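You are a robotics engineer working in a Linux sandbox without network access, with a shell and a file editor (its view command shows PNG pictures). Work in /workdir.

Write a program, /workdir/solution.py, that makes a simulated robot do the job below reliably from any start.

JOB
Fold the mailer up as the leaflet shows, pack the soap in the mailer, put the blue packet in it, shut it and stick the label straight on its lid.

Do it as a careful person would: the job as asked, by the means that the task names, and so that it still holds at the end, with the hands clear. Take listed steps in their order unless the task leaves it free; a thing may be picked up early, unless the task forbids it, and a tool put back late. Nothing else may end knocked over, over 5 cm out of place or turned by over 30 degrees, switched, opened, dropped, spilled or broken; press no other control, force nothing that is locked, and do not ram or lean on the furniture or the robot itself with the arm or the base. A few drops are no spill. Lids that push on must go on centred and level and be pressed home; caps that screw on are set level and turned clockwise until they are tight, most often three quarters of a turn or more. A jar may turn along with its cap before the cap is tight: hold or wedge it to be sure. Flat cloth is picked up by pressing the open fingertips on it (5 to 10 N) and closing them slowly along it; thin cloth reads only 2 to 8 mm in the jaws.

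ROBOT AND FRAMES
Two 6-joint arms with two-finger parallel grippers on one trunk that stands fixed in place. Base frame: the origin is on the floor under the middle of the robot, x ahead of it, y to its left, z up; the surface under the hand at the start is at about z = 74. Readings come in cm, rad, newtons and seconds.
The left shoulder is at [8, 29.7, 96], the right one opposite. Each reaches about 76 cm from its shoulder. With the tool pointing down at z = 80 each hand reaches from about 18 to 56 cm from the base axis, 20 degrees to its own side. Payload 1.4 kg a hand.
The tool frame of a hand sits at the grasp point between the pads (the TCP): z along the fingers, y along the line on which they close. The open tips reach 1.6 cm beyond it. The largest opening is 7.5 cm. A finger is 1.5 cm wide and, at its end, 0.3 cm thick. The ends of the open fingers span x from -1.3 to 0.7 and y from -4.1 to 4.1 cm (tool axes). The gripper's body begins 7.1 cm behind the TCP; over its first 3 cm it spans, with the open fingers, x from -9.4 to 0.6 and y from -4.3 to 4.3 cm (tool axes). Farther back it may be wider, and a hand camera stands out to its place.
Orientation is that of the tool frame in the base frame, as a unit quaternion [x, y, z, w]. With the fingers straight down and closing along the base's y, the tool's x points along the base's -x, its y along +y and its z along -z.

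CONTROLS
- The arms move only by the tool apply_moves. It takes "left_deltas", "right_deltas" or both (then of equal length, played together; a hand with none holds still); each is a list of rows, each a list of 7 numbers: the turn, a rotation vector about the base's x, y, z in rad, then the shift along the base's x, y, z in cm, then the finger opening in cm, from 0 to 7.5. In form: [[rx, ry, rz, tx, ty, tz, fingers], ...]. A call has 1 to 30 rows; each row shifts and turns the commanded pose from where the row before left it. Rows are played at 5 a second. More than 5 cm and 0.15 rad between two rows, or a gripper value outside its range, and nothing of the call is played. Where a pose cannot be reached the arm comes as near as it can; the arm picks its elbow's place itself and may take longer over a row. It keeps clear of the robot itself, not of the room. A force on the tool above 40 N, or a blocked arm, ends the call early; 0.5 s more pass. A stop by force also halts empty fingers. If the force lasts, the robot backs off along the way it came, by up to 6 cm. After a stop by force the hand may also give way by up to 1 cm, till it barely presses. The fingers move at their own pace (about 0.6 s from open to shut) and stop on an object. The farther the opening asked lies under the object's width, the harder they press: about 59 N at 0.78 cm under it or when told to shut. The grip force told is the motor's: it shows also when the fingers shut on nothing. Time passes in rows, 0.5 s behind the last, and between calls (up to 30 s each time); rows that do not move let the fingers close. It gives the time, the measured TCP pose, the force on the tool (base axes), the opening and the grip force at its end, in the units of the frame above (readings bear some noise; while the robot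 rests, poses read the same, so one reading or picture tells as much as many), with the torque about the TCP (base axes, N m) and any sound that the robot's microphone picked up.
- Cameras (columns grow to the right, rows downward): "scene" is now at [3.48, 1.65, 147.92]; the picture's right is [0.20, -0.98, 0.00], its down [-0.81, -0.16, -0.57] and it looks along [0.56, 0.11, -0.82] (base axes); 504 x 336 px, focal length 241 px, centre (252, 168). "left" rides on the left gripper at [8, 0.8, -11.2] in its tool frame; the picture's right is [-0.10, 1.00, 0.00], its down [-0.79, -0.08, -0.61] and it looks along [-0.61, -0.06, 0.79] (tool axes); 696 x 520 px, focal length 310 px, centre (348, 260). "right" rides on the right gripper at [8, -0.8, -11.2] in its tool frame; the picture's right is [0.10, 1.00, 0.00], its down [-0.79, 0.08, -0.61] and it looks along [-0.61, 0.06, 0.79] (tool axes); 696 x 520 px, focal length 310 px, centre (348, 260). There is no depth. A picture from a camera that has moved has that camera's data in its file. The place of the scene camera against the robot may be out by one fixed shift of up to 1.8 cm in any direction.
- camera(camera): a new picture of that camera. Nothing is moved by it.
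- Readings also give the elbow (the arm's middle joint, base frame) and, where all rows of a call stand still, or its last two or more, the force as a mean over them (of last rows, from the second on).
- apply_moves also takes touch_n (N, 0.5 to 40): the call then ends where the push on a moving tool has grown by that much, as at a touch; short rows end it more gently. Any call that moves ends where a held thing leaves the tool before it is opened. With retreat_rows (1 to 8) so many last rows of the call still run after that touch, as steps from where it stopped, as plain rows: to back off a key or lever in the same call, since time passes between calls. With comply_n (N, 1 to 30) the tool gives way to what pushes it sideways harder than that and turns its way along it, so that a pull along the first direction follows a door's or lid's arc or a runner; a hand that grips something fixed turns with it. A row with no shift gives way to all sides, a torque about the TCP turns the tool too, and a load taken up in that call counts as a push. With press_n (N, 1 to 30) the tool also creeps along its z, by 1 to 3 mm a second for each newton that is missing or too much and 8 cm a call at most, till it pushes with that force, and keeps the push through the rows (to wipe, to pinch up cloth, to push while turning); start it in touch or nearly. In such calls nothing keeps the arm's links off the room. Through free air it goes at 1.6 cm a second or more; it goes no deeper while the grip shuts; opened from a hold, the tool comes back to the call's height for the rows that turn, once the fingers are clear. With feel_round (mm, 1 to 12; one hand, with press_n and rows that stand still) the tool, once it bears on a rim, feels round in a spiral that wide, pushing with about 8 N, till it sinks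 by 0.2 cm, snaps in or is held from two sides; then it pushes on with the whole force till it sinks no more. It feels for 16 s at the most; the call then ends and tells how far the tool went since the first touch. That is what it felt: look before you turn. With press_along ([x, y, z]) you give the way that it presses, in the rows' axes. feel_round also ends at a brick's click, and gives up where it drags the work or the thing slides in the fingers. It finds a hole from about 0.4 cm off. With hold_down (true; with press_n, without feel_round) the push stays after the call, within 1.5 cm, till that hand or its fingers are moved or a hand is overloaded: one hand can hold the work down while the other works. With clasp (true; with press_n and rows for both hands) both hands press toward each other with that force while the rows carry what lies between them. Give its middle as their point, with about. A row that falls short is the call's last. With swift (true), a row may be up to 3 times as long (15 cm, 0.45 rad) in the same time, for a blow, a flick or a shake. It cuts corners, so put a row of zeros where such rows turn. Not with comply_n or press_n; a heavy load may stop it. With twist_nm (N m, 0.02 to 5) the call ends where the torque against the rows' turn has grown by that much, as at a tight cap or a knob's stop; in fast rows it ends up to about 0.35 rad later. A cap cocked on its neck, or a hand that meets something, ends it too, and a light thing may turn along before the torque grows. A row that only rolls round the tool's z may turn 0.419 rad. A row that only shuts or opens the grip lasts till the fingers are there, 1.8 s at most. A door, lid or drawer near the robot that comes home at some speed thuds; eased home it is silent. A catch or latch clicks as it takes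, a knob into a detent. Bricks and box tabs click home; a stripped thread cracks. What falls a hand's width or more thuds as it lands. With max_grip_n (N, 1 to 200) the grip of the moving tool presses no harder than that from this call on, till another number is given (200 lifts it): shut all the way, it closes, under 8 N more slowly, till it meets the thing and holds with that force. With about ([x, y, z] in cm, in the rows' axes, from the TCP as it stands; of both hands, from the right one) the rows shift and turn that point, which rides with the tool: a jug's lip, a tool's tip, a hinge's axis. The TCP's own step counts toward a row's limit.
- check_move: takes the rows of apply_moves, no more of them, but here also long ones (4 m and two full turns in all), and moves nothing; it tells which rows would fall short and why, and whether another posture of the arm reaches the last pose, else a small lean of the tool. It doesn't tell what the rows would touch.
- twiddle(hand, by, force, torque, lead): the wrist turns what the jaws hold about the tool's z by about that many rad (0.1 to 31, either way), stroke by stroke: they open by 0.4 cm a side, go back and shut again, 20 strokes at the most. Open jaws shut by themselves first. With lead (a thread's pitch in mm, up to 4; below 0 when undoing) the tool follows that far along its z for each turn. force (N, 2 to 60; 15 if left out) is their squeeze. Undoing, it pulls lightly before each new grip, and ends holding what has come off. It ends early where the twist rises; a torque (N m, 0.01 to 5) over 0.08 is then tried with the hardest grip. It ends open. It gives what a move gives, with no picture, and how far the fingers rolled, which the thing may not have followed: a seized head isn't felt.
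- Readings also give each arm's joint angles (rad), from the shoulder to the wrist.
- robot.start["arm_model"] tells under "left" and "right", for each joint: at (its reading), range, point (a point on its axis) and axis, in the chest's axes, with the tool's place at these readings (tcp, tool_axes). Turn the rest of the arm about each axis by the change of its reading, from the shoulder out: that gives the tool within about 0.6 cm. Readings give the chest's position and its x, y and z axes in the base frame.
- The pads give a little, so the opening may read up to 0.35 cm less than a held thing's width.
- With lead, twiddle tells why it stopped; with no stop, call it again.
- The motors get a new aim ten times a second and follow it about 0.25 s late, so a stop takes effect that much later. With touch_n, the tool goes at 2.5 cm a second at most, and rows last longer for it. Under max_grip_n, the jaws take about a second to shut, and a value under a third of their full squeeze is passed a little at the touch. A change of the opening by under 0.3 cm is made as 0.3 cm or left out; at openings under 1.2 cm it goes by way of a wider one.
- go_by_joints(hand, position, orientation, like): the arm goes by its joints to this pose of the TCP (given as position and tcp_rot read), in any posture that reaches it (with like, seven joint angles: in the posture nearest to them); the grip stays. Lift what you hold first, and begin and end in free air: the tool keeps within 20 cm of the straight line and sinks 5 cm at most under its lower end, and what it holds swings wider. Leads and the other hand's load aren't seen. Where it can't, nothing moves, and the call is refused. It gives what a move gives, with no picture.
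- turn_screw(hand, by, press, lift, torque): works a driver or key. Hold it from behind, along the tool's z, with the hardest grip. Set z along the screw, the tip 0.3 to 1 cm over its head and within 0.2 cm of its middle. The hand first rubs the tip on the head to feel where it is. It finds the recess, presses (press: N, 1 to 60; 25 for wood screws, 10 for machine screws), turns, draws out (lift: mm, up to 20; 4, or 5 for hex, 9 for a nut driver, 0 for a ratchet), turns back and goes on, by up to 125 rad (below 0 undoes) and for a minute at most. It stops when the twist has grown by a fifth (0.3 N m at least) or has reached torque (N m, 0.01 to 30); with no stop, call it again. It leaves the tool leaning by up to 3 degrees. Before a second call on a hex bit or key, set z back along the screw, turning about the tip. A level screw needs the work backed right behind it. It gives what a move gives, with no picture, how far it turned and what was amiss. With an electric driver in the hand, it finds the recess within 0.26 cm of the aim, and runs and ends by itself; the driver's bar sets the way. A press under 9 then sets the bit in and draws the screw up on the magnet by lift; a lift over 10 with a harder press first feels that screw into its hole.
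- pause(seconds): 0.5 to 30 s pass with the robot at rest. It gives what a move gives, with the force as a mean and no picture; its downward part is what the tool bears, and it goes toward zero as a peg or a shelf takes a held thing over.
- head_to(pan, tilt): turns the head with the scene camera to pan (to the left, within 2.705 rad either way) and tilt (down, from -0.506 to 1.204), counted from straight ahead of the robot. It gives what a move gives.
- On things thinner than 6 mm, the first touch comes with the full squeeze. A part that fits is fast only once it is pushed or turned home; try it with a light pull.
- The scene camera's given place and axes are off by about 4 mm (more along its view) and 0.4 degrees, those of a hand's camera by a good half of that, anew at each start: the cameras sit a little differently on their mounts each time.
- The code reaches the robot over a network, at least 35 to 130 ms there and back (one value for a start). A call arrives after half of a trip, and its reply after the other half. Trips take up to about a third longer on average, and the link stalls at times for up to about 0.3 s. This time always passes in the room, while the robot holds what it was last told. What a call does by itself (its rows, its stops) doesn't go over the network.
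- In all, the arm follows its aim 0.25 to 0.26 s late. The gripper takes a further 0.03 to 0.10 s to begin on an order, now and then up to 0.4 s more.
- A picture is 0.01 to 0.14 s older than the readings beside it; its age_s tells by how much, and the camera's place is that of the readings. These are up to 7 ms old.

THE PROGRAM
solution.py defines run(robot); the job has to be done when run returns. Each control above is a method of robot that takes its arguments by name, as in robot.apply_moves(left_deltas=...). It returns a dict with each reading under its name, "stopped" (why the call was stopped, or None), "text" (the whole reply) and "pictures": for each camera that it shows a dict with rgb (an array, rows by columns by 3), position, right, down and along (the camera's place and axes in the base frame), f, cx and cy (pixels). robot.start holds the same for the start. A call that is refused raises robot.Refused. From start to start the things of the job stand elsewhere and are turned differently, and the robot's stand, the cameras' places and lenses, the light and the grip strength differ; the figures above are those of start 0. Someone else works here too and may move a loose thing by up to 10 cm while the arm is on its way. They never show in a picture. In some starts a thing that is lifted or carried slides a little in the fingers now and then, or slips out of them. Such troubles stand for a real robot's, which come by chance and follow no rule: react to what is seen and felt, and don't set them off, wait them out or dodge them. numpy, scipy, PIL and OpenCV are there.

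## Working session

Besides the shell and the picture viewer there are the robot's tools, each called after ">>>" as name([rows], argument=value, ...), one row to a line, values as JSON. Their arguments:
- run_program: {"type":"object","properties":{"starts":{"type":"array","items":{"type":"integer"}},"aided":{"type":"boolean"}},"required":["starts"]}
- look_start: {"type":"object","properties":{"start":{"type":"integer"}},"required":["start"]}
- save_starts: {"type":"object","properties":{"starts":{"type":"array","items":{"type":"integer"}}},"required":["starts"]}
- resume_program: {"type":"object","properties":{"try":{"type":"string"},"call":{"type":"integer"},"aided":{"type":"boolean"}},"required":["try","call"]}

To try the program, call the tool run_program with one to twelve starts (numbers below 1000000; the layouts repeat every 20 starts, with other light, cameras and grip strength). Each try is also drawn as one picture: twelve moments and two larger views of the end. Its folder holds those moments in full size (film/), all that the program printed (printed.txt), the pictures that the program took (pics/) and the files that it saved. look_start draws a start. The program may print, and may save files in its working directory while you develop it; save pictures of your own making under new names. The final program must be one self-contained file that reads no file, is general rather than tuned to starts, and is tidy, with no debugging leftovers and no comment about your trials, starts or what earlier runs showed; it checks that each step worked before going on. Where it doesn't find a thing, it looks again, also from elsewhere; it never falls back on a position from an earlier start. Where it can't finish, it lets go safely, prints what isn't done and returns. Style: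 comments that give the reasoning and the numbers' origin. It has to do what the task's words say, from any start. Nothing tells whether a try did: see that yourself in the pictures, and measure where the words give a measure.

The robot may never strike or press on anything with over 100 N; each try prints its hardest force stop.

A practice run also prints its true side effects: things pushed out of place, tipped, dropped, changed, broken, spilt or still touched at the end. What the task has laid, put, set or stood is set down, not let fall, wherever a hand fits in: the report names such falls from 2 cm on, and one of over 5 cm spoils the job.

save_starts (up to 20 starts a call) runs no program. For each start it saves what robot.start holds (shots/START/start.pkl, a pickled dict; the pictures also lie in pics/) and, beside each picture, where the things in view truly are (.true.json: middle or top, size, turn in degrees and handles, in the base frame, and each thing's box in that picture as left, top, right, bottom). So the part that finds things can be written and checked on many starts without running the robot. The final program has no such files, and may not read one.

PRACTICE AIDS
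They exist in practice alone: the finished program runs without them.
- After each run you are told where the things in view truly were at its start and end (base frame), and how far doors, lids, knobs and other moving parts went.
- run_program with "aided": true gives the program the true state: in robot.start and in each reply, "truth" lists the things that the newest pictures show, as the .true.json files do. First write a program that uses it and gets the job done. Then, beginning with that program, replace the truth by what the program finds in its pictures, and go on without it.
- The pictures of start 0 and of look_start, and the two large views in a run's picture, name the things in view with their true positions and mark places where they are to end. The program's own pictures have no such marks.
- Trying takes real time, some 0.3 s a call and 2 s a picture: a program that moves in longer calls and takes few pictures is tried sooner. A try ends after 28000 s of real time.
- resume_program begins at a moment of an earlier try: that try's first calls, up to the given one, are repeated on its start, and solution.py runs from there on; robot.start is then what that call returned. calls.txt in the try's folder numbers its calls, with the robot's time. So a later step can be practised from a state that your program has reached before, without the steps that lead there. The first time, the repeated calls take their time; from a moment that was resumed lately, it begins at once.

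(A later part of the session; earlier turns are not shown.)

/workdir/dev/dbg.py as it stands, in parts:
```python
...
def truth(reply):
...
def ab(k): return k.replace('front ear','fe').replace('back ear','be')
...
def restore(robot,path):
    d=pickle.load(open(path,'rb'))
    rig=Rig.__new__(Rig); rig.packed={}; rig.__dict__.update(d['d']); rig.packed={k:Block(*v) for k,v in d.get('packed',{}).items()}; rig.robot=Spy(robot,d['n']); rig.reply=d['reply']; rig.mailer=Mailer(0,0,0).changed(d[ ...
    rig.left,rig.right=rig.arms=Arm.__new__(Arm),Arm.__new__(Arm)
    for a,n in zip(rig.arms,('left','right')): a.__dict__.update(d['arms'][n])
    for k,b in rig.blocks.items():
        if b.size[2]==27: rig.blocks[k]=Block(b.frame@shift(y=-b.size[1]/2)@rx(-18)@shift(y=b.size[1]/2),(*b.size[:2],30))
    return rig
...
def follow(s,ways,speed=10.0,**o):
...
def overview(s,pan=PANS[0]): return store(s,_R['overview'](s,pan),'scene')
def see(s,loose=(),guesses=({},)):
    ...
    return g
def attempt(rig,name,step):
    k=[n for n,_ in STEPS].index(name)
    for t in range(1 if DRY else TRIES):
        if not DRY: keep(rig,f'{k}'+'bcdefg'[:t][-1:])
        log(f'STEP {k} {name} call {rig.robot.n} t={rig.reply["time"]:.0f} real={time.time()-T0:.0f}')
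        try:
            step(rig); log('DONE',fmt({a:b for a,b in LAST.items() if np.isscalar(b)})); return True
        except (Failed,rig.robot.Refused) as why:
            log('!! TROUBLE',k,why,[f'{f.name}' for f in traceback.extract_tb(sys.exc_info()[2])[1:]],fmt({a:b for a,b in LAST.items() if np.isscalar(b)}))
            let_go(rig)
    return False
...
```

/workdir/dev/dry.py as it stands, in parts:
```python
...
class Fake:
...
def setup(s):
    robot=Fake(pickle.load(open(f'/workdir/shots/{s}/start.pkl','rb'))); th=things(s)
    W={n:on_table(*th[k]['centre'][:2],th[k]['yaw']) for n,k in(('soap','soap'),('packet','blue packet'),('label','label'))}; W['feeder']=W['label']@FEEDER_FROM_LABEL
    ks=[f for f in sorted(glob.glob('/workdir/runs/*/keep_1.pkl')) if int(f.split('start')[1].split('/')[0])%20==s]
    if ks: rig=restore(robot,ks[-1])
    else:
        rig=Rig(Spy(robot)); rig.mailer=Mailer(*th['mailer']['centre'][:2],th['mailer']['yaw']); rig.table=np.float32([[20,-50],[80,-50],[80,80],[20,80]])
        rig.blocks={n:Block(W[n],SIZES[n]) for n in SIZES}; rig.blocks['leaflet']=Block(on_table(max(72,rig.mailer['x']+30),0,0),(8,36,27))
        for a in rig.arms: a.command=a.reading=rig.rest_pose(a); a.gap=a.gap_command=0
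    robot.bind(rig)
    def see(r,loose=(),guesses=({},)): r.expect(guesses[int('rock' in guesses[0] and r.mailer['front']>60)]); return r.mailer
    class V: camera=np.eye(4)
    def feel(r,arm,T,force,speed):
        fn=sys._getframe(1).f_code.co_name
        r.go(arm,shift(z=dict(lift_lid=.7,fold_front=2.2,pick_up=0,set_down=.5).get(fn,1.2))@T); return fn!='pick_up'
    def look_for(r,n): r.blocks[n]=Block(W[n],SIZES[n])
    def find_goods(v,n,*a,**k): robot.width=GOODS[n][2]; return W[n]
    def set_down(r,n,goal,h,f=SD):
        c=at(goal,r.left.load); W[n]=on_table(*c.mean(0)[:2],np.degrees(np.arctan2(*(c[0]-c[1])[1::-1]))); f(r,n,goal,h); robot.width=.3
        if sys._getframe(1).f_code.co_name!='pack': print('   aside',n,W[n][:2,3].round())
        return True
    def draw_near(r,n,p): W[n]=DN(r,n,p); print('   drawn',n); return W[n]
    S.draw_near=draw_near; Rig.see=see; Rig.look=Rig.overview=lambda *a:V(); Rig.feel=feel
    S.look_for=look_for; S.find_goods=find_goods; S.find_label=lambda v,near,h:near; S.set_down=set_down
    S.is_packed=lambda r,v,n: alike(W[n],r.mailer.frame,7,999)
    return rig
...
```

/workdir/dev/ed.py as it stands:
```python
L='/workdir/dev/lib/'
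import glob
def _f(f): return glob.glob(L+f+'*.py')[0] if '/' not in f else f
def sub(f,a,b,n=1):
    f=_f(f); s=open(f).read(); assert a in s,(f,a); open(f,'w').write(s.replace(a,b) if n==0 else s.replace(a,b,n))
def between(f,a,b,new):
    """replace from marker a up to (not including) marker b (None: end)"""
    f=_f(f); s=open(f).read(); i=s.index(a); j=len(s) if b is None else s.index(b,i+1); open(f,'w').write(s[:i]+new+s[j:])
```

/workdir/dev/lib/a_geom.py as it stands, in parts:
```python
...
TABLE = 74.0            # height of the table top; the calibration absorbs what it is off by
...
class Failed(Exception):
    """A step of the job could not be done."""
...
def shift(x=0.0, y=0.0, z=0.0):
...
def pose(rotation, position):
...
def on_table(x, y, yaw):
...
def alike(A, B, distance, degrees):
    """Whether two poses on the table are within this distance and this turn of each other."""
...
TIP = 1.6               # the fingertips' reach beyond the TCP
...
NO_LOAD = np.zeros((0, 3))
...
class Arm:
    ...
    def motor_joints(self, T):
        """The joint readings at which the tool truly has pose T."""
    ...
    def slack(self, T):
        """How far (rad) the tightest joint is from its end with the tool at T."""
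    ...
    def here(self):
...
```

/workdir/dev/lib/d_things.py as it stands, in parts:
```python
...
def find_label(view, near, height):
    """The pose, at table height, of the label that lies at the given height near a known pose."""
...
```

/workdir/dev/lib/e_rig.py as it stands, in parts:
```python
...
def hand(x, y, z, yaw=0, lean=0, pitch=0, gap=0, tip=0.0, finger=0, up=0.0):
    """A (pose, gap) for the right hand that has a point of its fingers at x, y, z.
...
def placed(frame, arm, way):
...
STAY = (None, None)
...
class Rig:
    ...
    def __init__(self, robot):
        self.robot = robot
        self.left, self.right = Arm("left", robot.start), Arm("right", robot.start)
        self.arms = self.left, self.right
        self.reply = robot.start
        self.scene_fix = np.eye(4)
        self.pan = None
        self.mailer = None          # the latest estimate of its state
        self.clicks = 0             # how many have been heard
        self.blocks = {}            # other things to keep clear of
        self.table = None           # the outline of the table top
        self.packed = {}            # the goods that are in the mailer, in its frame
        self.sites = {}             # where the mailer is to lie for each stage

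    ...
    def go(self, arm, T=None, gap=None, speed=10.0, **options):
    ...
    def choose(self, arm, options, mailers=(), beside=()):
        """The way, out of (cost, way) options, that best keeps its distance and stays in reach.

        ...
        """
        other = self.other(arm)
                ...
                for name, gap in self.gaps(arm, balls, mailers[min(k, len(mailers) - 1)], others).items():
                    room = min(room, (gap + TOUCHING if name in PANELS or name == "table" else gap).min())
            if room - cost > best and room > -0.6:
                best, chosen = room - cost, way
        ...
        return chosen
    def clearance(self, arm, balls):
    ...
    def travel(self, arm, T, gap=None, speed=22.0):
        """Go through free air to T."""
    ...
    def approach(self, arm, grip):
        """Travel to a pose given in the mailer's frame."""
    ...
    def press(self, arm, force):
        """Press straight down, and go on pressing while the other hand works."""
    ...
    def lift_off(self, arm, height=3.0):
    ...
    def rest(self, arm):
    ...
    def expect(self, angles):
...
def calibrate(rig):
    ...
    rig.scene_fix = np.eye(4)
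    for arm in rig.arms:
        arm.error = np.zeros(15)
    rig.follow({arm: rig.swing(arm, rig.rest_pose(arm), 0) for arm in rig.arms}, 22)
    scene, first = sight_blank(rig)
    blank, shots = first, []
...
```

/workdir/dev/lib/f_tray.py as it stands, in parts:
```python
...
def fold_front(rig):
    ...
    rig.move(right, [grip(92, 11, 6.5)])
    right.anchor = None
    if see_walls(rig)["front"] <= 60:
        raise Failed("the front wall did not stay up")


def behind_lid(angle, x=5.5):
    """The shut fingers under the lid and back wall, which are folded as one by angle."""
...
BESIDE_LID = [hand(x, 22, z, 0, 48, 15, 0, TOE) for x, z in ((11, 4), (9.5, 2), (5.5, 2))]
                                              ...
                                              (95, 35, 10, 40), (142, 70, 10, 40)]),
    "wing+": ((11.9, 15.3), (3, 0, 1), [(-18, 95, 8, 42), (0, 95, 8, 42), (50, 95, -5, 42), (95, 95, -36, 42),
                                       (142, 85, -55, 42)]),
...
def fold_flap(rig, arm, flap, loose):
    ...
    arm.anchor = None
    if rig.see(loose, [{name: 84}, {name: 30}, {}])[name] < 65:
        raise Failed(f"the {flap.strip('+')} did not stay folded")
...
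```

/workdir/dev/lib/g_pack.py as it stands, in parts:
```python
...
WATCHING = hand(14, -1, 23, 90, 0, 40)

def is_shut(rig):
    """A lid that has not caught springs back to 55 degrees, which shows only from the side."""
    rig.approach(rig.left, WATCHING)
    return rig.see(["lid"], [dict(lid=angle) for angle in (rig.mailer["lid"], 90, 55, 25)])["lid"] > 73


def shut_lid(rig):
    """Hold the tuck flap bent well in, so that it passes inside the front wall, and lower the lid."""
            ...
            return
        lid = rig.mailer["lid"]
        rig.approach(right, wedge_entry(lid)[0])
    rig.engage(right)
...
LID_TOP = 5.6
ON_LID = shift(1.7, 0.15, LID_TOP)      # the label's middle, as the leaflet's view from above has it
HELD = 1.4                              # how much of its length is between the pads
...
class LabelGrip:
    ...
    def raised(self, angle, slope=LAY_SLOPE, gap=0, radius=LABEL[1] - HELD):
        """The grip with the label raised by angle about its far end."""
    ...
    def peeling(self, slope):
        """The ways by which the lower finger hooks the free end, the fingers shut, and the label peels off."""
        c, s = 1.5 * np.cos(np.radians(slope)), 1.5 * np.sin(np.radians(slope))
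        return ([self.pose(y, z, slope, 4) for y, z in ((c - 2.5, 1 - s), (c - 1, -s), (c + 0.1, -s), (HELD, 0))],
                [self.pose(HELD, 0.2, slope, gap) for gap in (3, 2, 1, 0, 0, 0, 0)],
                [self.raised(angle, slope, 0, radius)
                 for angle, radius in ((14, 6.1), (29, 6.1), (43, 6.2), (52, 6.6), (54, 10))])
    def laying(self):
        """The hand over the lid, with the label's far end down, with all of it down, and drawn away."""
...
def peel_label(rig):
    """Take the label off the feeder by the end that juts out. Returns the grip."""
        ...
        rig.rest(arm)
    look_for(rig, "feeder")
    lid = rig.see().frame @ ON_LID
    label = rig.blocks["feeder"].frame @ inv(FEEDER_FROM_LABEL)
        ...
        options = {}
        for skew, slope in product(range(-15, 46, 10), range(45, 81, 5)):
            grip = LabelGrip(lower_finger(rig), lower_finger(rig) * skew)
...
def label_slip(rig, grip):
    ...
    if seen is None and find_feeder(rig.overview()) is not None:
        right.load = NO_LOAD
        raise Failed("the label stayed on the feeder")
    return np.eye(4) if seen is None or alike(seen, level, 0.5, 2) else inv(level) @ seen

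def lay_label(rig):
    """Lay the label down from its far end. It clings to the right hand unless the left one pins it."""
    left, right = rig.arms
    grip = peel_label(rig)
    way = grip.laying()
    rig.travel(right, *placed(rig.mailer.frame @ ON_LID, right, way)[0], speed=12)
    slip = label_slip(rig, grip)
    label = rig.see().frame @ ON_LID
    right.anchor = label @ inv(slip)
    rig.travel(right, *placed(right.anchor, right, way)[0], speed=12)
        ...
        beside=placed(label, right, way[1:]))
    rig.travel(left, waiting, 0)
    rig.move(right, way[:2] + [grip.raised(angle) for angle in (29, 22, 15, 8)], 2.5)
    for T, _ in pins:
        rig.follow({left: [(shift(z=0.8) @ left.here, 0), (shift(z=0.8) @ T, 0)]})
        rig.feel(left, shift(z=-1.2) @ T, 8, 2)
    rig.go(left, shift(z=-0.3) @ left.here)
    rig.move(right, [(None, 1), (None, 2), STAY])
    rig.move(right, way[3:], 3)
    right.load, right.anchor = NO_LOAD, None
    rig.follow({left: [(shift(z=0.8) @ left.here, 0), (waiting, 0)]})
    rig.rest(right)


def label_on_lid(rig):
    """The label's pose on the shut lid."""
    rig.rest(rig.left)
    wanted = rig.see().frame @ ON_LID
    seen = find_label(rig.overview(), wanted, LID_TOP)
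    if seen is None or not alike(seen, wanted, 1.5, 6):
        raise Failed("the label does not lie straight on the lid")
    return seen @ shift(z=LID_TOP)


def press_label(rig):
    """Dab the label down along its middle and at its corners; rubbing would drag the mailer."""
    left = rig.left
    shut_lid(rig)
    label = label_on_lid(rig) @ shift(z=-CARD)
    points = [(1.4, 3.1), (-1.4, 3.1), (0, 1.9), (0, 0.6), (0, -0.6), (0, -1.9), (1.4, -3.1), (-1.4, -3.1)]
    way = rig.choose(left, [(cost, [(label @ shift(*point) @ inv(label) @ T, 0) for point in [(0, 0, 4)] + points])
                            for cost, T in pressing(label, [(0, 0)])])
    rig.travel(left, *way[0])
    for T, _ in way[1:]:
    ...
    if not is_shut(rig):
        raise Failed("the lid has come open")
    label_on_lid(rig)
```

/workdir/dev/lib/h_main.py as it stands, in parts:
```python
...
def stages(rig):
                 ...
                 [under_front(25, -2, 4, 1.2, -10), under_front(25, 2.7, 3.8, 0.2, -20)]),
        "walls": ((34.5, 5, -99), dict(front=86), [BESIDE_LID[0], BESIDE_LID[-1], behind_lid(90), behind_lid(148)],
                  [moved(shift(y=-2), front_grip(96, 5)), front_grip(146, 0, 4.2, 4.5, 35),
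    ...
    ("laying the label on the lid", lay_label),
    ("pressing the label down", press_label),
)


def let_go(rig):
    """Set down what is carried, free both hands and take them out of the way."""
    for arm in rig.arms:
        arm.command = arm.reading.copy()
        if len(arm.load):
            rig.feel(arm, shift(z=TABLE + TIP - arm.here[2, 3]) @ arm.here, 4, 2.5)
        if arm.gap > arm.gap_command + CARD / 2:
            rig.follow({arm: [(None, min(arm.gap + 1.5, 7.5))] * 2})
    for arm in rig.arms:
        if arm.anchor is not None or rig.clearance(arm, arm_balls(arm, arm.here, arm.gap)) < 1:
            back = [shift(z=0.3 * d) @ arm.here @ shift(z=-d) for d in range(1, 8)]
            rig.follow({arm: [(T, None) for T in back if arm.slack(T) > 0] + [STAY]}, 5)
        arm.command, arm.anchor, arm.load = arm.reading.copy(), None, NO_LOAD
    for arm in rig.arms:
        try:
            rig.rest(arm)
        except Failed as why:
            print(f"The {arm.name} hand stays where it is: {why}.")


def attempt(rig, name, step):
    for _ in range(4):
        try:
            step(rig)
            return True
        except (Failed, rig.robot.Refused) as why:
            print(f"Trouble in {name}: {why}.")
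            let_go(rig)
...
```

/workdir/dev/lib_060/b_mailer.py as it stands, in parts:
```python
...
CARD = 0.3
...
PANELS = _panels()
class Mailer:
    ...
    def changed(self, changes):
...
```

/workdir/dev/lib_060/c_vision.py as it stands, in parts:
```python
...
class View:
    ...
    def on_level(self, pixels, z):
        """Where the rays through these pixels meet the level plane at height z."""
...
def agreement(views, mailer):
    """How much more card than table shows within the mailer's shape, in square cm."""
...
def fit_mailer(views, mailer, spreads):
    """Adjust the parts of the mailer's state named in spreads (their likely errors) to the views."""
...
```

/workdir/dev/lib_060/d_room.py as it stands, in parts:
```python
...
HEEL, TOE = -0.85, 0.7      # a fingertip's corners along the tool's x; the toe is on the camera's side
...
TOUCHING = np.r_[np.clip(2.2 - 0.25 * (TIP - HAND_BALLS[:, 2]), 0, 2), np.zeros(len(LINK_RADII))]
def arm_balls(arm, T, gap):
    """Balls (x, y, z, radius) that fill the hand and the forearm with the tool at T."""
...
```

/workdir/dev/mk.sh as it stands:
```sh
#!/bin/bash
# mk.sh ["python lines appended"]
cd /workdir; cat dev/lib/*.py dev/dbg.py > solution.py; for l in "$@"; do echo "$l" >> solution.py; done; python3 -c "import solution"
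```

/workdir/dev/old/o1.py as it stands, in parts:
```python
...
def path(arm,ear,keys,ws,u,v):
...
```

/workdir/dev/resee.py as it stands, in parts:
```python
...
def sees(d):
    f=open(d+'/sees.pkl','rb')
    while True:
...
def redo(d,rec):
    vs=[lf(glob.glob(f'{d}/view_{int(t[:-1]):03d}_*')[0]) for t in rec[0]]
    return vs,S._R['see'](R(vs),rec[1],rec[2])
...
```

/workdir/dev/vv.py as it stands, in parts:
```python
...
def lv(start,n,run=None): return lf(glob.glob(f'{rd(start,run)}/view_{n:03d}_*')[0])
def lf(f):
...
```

View /workdir/v/a.png

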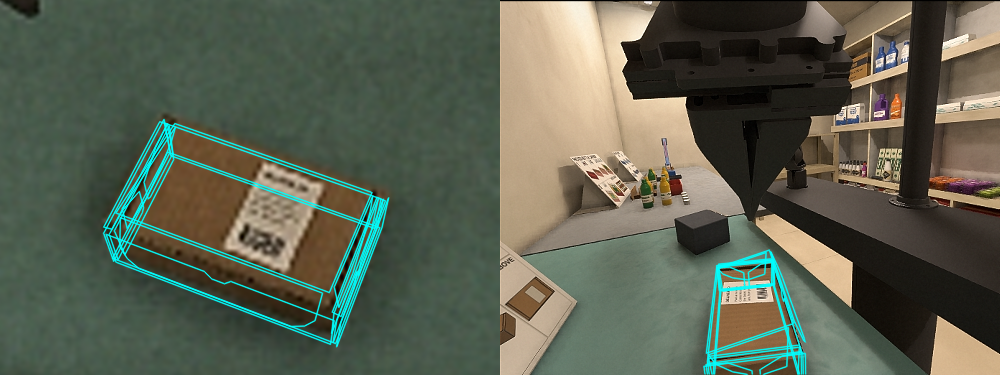

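```bash
cd /workdir; cat > /tmp/t8.py <<'EOF'
import sys; sys.path.insert(0,'/workdir/dev')
from vv import *
v=lv(59,597,60); print(v.camera[:3,3])
for p in [(355,285),(352,340),(397,320),(393,365),(440,350)]:
    uv=(np.array([499,374])-p)*696/500; print(p,[v.on_level(uv,z).round(1)[:2] for z in (80,74,68,60)])
EOF
python3 /tmp/t8.py; python3 dev/resee.py 48:60 470;  grep -v 'stops so' runs/060_start55/log.txt | sed -n '/^STEP 10/,/TROUBLE/p' | cut -c1-150 | head -32
```

```text
[ 43.52  32.74 101.97]
(355, 285) [array([20.5, 10.9]), array([14.2,  4.9]), array([ 7.9, -1.1]), array([-0.5, -9. ])]
(352, 340) [array([27.6, 17.6]), array([23.3, 13.4]), array([18.9,  9.3]), array([13.1,  3.7])]
(397, 320) [array([21. , 17.6]), array([14.8, 13.5]), array([8.6, 9.4]), array([0.4, 3.9])]
(393, 365) [array([26.1, 21.1]), array([21.4, 18. ]), array([16.7, 14.8]), array([10.3, 10.5])]
(440, 350) [array([20.6, 21.9]), array([14.4, 18.9]), array([ 8.1, 15.9]), array([-0.2, 12. ])]
fold_flap:16 see ['470s', '471l', '472r'] x=39.5/40.1 y=3.7/3.9 yaw=-89.3/-89.1 back=77.2/75.2 front ear+=0.0/83.4
STEP 10 folding the right wing and the tuck flap call 385 t=648 real=1326
   SEE take_lid:4 386s,387l x=38.8(-0.4) y=3.4(-0.3) yaw=-91(-0.2) mis=0.035 0s |
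654 take_lid:5 approach L |
   SEE take_lid:4 389s,390l x=38.7(-0.5) y=3.6(-0.2) yaw=-92(-1.3) mis=0.040 0s |
655 take_lid:5 approach L |
656 take_lid:7 move L |
659 take_lid:8 pinch L g0.21 | x=38.8 yaw=-92 lid=0 soap=39.2,6.2,75.2,87,0 packet=39.3,-0.5,75.1,180,0
660 take_lid:9 move L F-1,1,6 g0.21 |
667 fold_flap:5 approach R e0.0,-0.4,-0.1 |
   SEE fold_flap:6 396s,397l,398r x=38.7(-0.1) y=3.7(-0.3) yaw=-93(-0.8) mis=0.018 0s |
669 fold_flap:8 move R |
670 fold_flap:11 push R | wing+=10
670 fold_flap:11 push R e0.7,-0.4,-0.0 | wing+=25
671 fold_flap:11 push R e0.8,-0.3,0.2 | wing+=48
672 fold_flap:11 push R e-0.0,-0.5,-0.2 | wing+=27
673 fold_flap:11 push R |
674 fold_flap:11 push R |
676 fold_flap:11 push R e-0.1,-0.4,-0.1 |
676 fold_flap:11 push R |
677 fold_flap:11 push R |
684 fold_flap:13 wait |
688 fold_flap:14 move R |
   SEE fold_flap:16 411s,412l,413r x=38.6(-0.1) y=3.7(-0.2) yaw=-93(-0.2) wing+=30(+3) mis=0.041 1s |
!! TROUBLE 10 the wing did not stay folded ['fold_flaps', 'fold_flap'] x=38.8 y=4.1 yaw=-91.9 back=89 be+=90 be-=90 front=88 fe+=90 fe-=90 inner+=98 i
STEP 10 folding the right wing and the tuck flap call 417 t=707 real=1453
   SEE take_lid:4 418s x=38.8(+0.0) y=3.6(-0.3) yaw=-92(-0.3) mis=0.046 0s |
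714 take_lid:5 approach L |
   SEE take_lid:4 420s,421l x=38.4(-0.3) y=3.6(-0.3) yaw=-94(-1.8) mis=0.047 0s |
715 take_lid:5 approach L |
717 take_lid:7 move L |
719 take_lid:8 pinch L g0.21 |
720 take_lid:9 move L F-2,2,7 g0.21 |
```

View /workdir/v/a.png

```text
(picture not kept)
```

```bash
cd /workdir; cat > /tmp/t9.py <<'EOF'
import sys; sys.path.insert(0,'/workdir/dev')
from resee import *
for d in sorted(glob.glob('/workdir/runs/060_*'))[int(sys.argv[1])::2]:
    if not os.path.exists(d+'/sees.pkl'): continue
    o=[]
    for rec in sees(d):
        if rec[4].startswith('fold_flap:16') or rec[4].startswith('is_shut'):
            vs=[lf(glob.glob(f'{d}/view_{int(t[:-1]):03d}_*')[0]) for t in rec[0]]; k=next(iter(rec[2][0]))
            gs,loose=(rec[2],rec[1]) if k!='lid' else ([dict(lid=a) for a in (90,60,45,25,0)],[])
            sp={"x": 1.0, "y": 1.0, "yaw": 4.0, **dict.fromkeys(loose, 6.0)}
            a=[agreement(vs,fit_mailer(vs,vs[0].m.changed(g),sp)) for g in gs]
            o.append(f'{ab(k)}{vs[0].truth.get(k,-1):.0f}:{a[0]-max(a[1:]):.0f}')
    print(d[-2:],*o)
EOF
export OMP_NUM_THREADS=1 OPENBLAS_NUM_THREADS=1; python3 /tmp/t9.py 0 > /tmp/d1.txt & python3 /tmp/t9.py 1; wait; cat /tmp/d1.txt
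```

```text
47 be-79:15 fe-83:-0 be+84:13 fe+86:-0 wing+85:13 tuck85:29 wing-84:3 lid0:-297 lid0:-186 lid91:40 lid91:39 lid92:39
50 be-80:14 fe-84:-0 be+82:15 fe+82:-0
53
57 be-80:16 fe-83:-0 be+81:14 fe+82:-0 wing+84:13 tuck83:31 wing-85:10 lid2:-272 lid2:-170 lid91:20
59 be-79:20 fe-85:0 be+82:18 fe+83:-1 wing+84:12 tuck86:28 wing-82:8 lid-1:-322 lid-1:-192 lid91:36 lid90:37 lid91:35
40 be-80:16 fe-84:0 be+78:18 fe+82:0 wing+85:12 tuck87:31 wing-83:6 lid-1:-326 lid-1:-191 lid91:37 lid91:36 lid91:38
46 be-80:18 fe-86:-0 be+82:18 fe+82:-0 wing+86:10 tuck90:13 wing-81:6 lid-1:-327 lid-1:-192 lid91:38 lid90:37 lid91:38
48 be-79:17 fe-86:-0 be+82:15 fe+83:-5 fe+83:-5 fe+85:-4
52
55 be-80:16 fe-87:0 be+83:2 fe+82:-1 wing+27:-8 wing+81:13 tuck83:20 wing-85:3 lid-1:-304 lid-1:-190 lid91:42 lid91:39 lid92:39
58 be-78:16 fe-86:0 be+82:19 fe+81:0
```

```bash
cd /workdir; cat > /tmp/e7.py <<'EOF'
import sys; sys.path.insert(0,'/workdir/dev')
from ed import *
sub('f_','''    if rig.see(loose, [{name: 84}, {name: 30}, {}])[name] < 65:''','''    # A front ear has only card behind it, however it stands; the side wall's click will vouch for it.
    angles = (84,) if "front" in flap else (84, 30, 0)
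    if rig.see(loose, [{name: angle} for angle in angles])[name] < 65:''')
sub('f_','"wing+": ((11.9, 15.3)','"wing+": ((11.6, 15.5)')
between('g_','def is_shut(rig):','def shut_lid(','''def is_shut(rig):
    """A lid that has not caught springs back to 55 degrees, which shows only from the side."""
    rig.approach(rig.left, WATCHING)
    return rig.see(guesses=[dict(lid=angle) for angle in (90, 60, 45, 25, 0)])["lid"] == 90


''')
sub('g_','''        lid = rig.mailer["lid"]
        rig.approach(right, wedge''','''        lid = rig.see(["lid"])["lid"]
        rig.approach(right, wedge''')
between('g_','        c, s = 1.5 * np.cos','                [self.raised(angle, slope, 0, radius)','''        # With the lower fingertip 1.1 cm under the label, the upper one stays 0.7 cm over the feeder.
        ahead, gap = 1.1 / np.tan(np.radians(slope)), max(1.8 / np.cos(np.radians(slope)), 4)
        hook = (ahead - 2.5, 0), (ahead - 1, -1.1), (ahead + 0.1, -1.1), (HELD, 0)
        return ([self.pose(y, z, slope, gap) for y, z in hook],
                [self.pose(HELD, 0.2, slope, max(less, 0)) for less in np.arange(gap - 1, -4, -1)],
''')
sub('g_','range(45, 81, 5)','range(45, 76, 5)')
between('g_','def lay_label(rig):','    way = grip.laying()','''def lay_label(rig):
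    """Lay the label down from its far end. It clings to the right hand unless the left one pins it."""
    left, right = rig.arms
    if rig.label_grip is None:
        if label_on_lid(rig) is not None:
            return
        rig.label_grip = peel_label(rig)
    grip = rig.label_grip
''')
sub('g_','''    for arm in rig.arms:
        rig.rest(arm)
    look_for(rig, "feeder")
    lid = rig.see().frame @ ON_LID''','''    look_for(rig, "feeder")
    lid = rig.mailer.frame @ ON_LID''')
sub('g_','''        right.load = NO_LOAD
        raise Failed("the label stayed''','''        rig.label_grip, right.load = None, NO_LOAD
        raise Failed("the label stayed''')
sub('g_','''    rig.travel(left, waiting, 0)
''','''    rig.travel(left, waiting, 0)
    rig.label_grip, right.load = None, NO_LOAD
''')
sub('g_','''    rig.go(left, shift(z=-0.3) @ left.here)
''','''    rig.press(left, 7)
''')
sub('g_','''    right.load, right.anchor = NO_LOAD, None
    rig.follow({left: [(shift(z=0.8) @ left.here, 0), (waiting, 0)]})
    rig.rest(right)
''','''    right.anchor = None
    rig.lift_off(left, 1.5)
    rig.go(left, waiting)
''')
between('g_','def label_on_lid(rig):','    points = [(1.4, 3.1)','''def label_on_lid(rig):
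    """The label's pose on the shut lid, or None."""
    for arm in rig.arms:
        rig.rest(arm)
    wanted = rig.see().frame @ ON_LID
    seen = find_label(rig.overview(), wanted, LID_TOP)
    return seen @ shift(z=LID_TOP) if seen is not None and alike(seen, wanted, 5, 45) else None


def press_label(rig):
    """Dab the label down along its middle and at its corners; rubbing would drag the mailer."""
    left = rig.left
    rig.rest(rig.right)
    shut_lid(rig)
    label = label_on_lid(rig)
    if label is None:
        raise Failed("the label is not on the lid")
    label = label @ shift(z=-CARD)
''')
sub('g_','''        raise Failed("the lid has come open")
    label_on_lid(rig)
''','''        raise Failed("the lid has come open")


def check_label(rig):
    label = label_on_lid(rig)
    if label is None or not alike(label, rig.mailer.frame @ ON_LID, 1.5, 6):
        raise Failed("the label does not lie straight on the lid")
''')
sub('h_','''press_label),
''','''press_label),
    ("checking that the label is straight", check_label),
''')
between('h_','def let_go(rig):','def attempt(','''def let_go(rig):
    """Set down what is carried, free both hands and take them out of the way.

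    A label that has not touched anything yet is kept for the next attempt.
    """
    keeping = None if rig.label_grip is None else rig.right
    for arm in rig.arms:
        arm.command = arm.reading.copy()
        if arm is not keeping:
            if len(arm.load):
                rig.feel(arm, shift(z=TABLE + TIP - arm.here[2, 3]) @ arm.here, 4, 2.5)
            if arm.gap > arm.gap_command + CARD / 2 or arm.anchor is not None and arm.gap < CARD:
                rig.follow({arm: [(None, min(arm.gap + 1.5, 7.5))] * 2})
            arm.load = NO_LOAD
    for arm in rig.arms:
        if arm.anchor is not None or rig.clearance(arm, arm_balls(arm, arm.here, arm.gap)) < 1:
            back = [shift(z=0.3 * d) @ arm.here @ shift(z=-d) for d in range(1, 8)]
            rig.follow({arm: [(T, None) for T in back if arm.slack(T) > 0] + [STAY]}, 5)
        arm.command, arm.anchor = arm.reading.copy(), None
    for arm in rig.arms:
        try:
            rig.rest(arm)
        except Failed as why:
            print(f"The {arm.name} hand stays where it is: {why}.")


''')
sub('e_','''        self.sites = {} ''','''        self.label_grip = None      # how the right hand holds the label, while it does
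        self.sites = {} ''')
sub('/workdir/dev/dbg.py','''rig.packed={}; rig.__dict__''','''rig.label_grip=None; rig.__dict__''')
sub('/workdir/dev/dry.py','''S.find_label=lambda v,near,h:near;''','''S.find_label=lambda v,near,h:None if sys._getframe(2).f_code.co_name=='lay_label' and sys._getframe(1).f_code.co_name=='label_on_lid' else near;''')
sub('/workdir/dev/dry.py','''r.expect(guesses[int('rock' in guesses[0] and r.mailer['front']>60)])''','''r.expect({} if list(guesses[0])==['lid'] else guesses[int('rock' in guesses[0] and r.mailer['front']>60)])''')
EOF
python3 /tmp/e7.py; (dev/dry 12 8 0 2 4 6 10 3 9 11 > /tmp/d1.txt & sleep 3; dev/dry 1 5 15 17 19 7 16 13 14 18 > /tmp/d2.txt; wait); cat /tmp/d1.txt /tmp/d2.txt | sed 's/ lift=.*//' | tr '\n' ' ' | sed 's/LAYOUT/\nL/g; s/   */ /g'
```

```text
L 12 1s aside soap [32. 39.] aside packet [50. 38.] !! right feeder -0.3 drag:20 follow !! right feeder -0.3 drag:21 follow end 744 cpu 43s 
L 8 2s aside packet [50. 40.] !! left thing 1 -0.2 fold_flap:8 move end 748 cpu 34s 
L 0 1s drawn packet end 696 cpu 21s 
L 2 1s aside packet [41. 42.] end 688 cpu 17s 
L 4 3s end 668 cpu 16s 
L 6 0s aside soap [28. 34.] end 741 cpu 18s 
L 10 0s aside soap [28. 34.] aside packet [25. 45.] end 750 cpu 23s 
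L 3 0s aside soap [26. 40.] end 696 cpu 15s 
L 9 1s aside soap [27. 40.] aside packet [49. 42.] end 746 cpu 19s 
L 11 3s aside soap [29. 37.] aside packet [50. 38.] end 720 cpu 22s 
L 1 1s aside packet [47. 44.] !! right thing 1 -0.2 fold_flap:8 move end 728 cpu 31s 
L 5 0s aside packet [32. 40.] end 733 cpu 20s 
L 15 3s aside soap [24. 43.] aside packet [50. 43.] end 712 cpu 24s 
L 17 8s aside soap [29. 46.] aside packet [45. 53.] end 731 cpu 29s 
L 19 1s aside soap [30. 38.] aside packet [43. 42.] end 732 cpu 21s 
L 7 1s drawn packet end 690 cpu 15s 
L 16 0s aside soap [30. 38.] end 736 cpu 17s 
L 13 1s end 660 cpu 15s 
L 14 0s aside soap [30. 38.] aside packet [42. 42.] end 696 cpu 16s 
L 18 1s aside packet [43. 42.] end 705 cpu 17s 
```

```bash
cd /workdir; grep -v 'stops so' runs/060_start46/log.txt | grep -A3 -E '^STEP 3' | cut -c1-170; grep -h 'SEE see_walls' runs/060_*/log.txt | grep 'front=[789]' | cut -c20-110 | uniq -w 12 | awk 'NR%2==1'; cat > /tmp/t1.py <<'EOF'
import sys; sys.path.insert(0,'/workdir/dev')
from dry import *
rig=setup(6); a=rig.left
for site in [(34.5,5,-99),(37,4,-103),(37,3,-108)]:
    F=on_table(*site); print(site)
    for g in BESIDE_LID+[behind_lid(28),behind_lid(90),behind_lid(148)]+[hand(11,y,4,yaw,48,p,0,TOE) for y,yaw,p in((22,-15,15),(22,0,25),(22,15,15))]:
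        T,_=placed(F,a,[g])[0]; print('  ',a.motor_joints(T),round(a.slack(T),2))
EOF
python3 /tmp/t1.py
```

```text
STEP 3 folding the back wall call 238 t=429 real=731
   SEE see_walls:2 239s,240r x=34.9(+0.2) y=5.0(+0.6) yaw=-99(-0.1) front=80(-5) back=24(+0) rock=23(-1) mis=0.000 1s |
!! TROUBLE 3 a place is out of the left hand's reach ['fold_back', 'approach', 'travel'] x=34.7 y=4.4 yaw=-98.0 back=24 front=84 tilt=24 z=2.1
434 let_go:15 rest L |
--
STEP 3 folding the back wall call 242 t=439 real=741
   SEE see_walls:2 243s x=34.8(+0.1) y=4.8(+0.4) yaw=-99(-0.1) front=80 back=24 rock=23(-1) mis=0.000 0s |
445 fold_back:4 approach L e0.3,-0.1,0.5 |
446 fold_back:4 approach L e-0.5,-0.0,-0.8 |
133s,134r x=34.7(-1.0) y=5.2(+0.4) yaw=-99(-0.1) front=88(+5) back=23(-0) rock=23(+0) mis=0
237s,238r x=34.9(+0.2) y=5.0(+0.6) yaw=-99(-0.1) front=80(-5) back=24(+0) rock=23(-1) mis=0
243s x=34.8(+0.1) y=4.8(+0.4) yaw=-99(-0.1) front=80 back=24 rock=23(-1) mis=0.000 0s |
111s,112r x=33.6(-1.3) y=7.4(+0.5) yaw=-99(+0.3) front=87(+3) back=25(+1) rock=24(+0) mis=0
387s,388r x=29.7(-0.9) y=-4.9(+0.2) yaw=-91(+0.1) front=89(+4) back=20(-0) rock=20(-0) mis=
212s,213r x=34.7(+0.9) y=4.8(+0.2) yaw=-99(+0.2) front=91(+7) back=23(-0) rock=22(-2) mis=0
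170s,171r x=32.8(-0.3) y=17.3(+0.2) yaw=-99(-0.9) front=90(+6) back=25(+2) rock=23(-1) mis=
145s,146r x=29.6(-1.4) y=13.4(+0.2) yaw=-86(-0.4) front=91(+6) back=23(-1) rock=22(-2) mis=
154s,155r x=31.8(+0.2) y=5.3(+0.0) yaw=-95(-0.6) front=89(+5) back=24(+0) rock=24(-0) mis=0
187s,188r x=33.5(-1.2) y=5.2(+0.6) yaw=-99(+0.5) front=91(+6) back=25(+1) rock=24(-1) mis=0
(34.5, 5, -99)
   [0.06 1.4  0.52 0.97 0.7  0.2 ] 0.16
   [0.09 1.4  0.61 0.86 0.71 0.24] 0.25
   [0.16 1.35 0.72 0.72 0.73 0.34] 0.36
   [0.16 1.06 1.07 0.66 0.73 0.34] 0.7
   [0.32 0.65 1.3  1.16 1.12 0.23] 0.37
   [0.5  0.49 1.91 0.73 1.4  0.39] 0.8
   [0.06 1.08 1.2  0.36 0.81 0.54] 0.77
   [0.06 1.1  1.17 0.37 0.74 0.38] 0.71
   [ 0.08  1.74 -0.17  1.61  0.66 -0.17] -0.53
(37, 4, -103)
   [ 0.11  1.69 -0.06  1.29  0.69  0.17] -0.42
   [ 0.13  1.71 -0.03  1.21  0.7   0.2 ] -0.39
   [0.2  1.69 0.02 1.11 0.72 0.3 ] -0.34
   [0.2  1.43 0.34 1.06 0.72 0.29] -0.02
   [0.33 0.84 0.97 1.32 1.12 0.17] 0.21
   [0.49 0.6  1.74 0.81 1.4  0.31] 0.72
   [0.11 1.31 0.73 0.63 0.79 0.51] 0.37
   [0.1  1.35 0.67 0.66 0.73 0.34] 0.31
   [ 0.12  1.93 -0.56  1.83  0.66 -0.21] -0.92
(37, 3, -108)
   [ 0.16  1.78 -0.26  1.43  0.68  0.12] -0.62
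   [ 0.18  1.8  -0.23  1.35  0.69  0.15] -0.59
   [ 0.25  1.77 -0.15  1.24  0.71  0.24] -0.51
   [0.25 1.55 0.08 1.23 0.71 0.24] -0.28
   [0.37 0.95 0.77 1.44 1.11 0.11] 0.1
   [0.51 0.64 1.67 0.85 1.4  0.24] 0.69
   [0.16 1.57 0.19 0.94 0.78 0.47] -0.17
   [0.15 1.59 0.16 0.95 0.71 0.3 ] -0.2
   [ 0.18  2.03 -0.77  1.98  0.66 -0.26] -1.13
```

```bash
cd /workdir; cat > /tmp/e8.py <<'EOF'
import sys; sys.path.insert(0,'/workdir/dev')
from ed import *
sub('h_','"walls": ((34.5, 5, -99)','"walls": ((33.5, 5, -99)')
sub('e_','''                    room = min(room, (gap + TOUCHING if name in PANELS or name == "table" else gap).min())
''','''                    allowance = TOUCHING if name in PANELS or name == "table" else -0.8 * (name in self.blocks)
                    room = min(room, (gap + allowance).min())
''')
EOF
python3 /tmp/e8.py; (dev/dry 12 4 > /tmp/d1.txt & sleep 3; dev/dry 17 15 7 > /tmp/d2.txt; wait); cat /tmp/d1.txt /tmp/d2.txt | sed 's/ ears-=.*//' | tr '\n' ' ' | sed 's/LAYOUT/\nL/g; s/   */ /g'; dev/mk.sh; cp -r dev/lib dev/lib_062
```

```text
L 12 0s lift=34,5,-60 walls=34,5,-99 aside soap [32. 39.] aside packet [50. 38.] end 740 cpu 40s 
L 4 3s lift=34,9,-64 walls=34,7,-95 end 668 cpu 16s 
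L 17 7s lift=30,15,-52 walls=30,13,-87 aside soap [29. 46.] aside packet [45. 53.] end 735 cpu 24s 
L 15 2s lift=34,11,-60 walls=32,17,-99 aside soap [24. 43.] aside packet [50. 43.] end 713 cpu 19s 
L 7 1s lift=34,5,-60 walls=34,7,-99 drawn packet end 689 cpu 13s 
```

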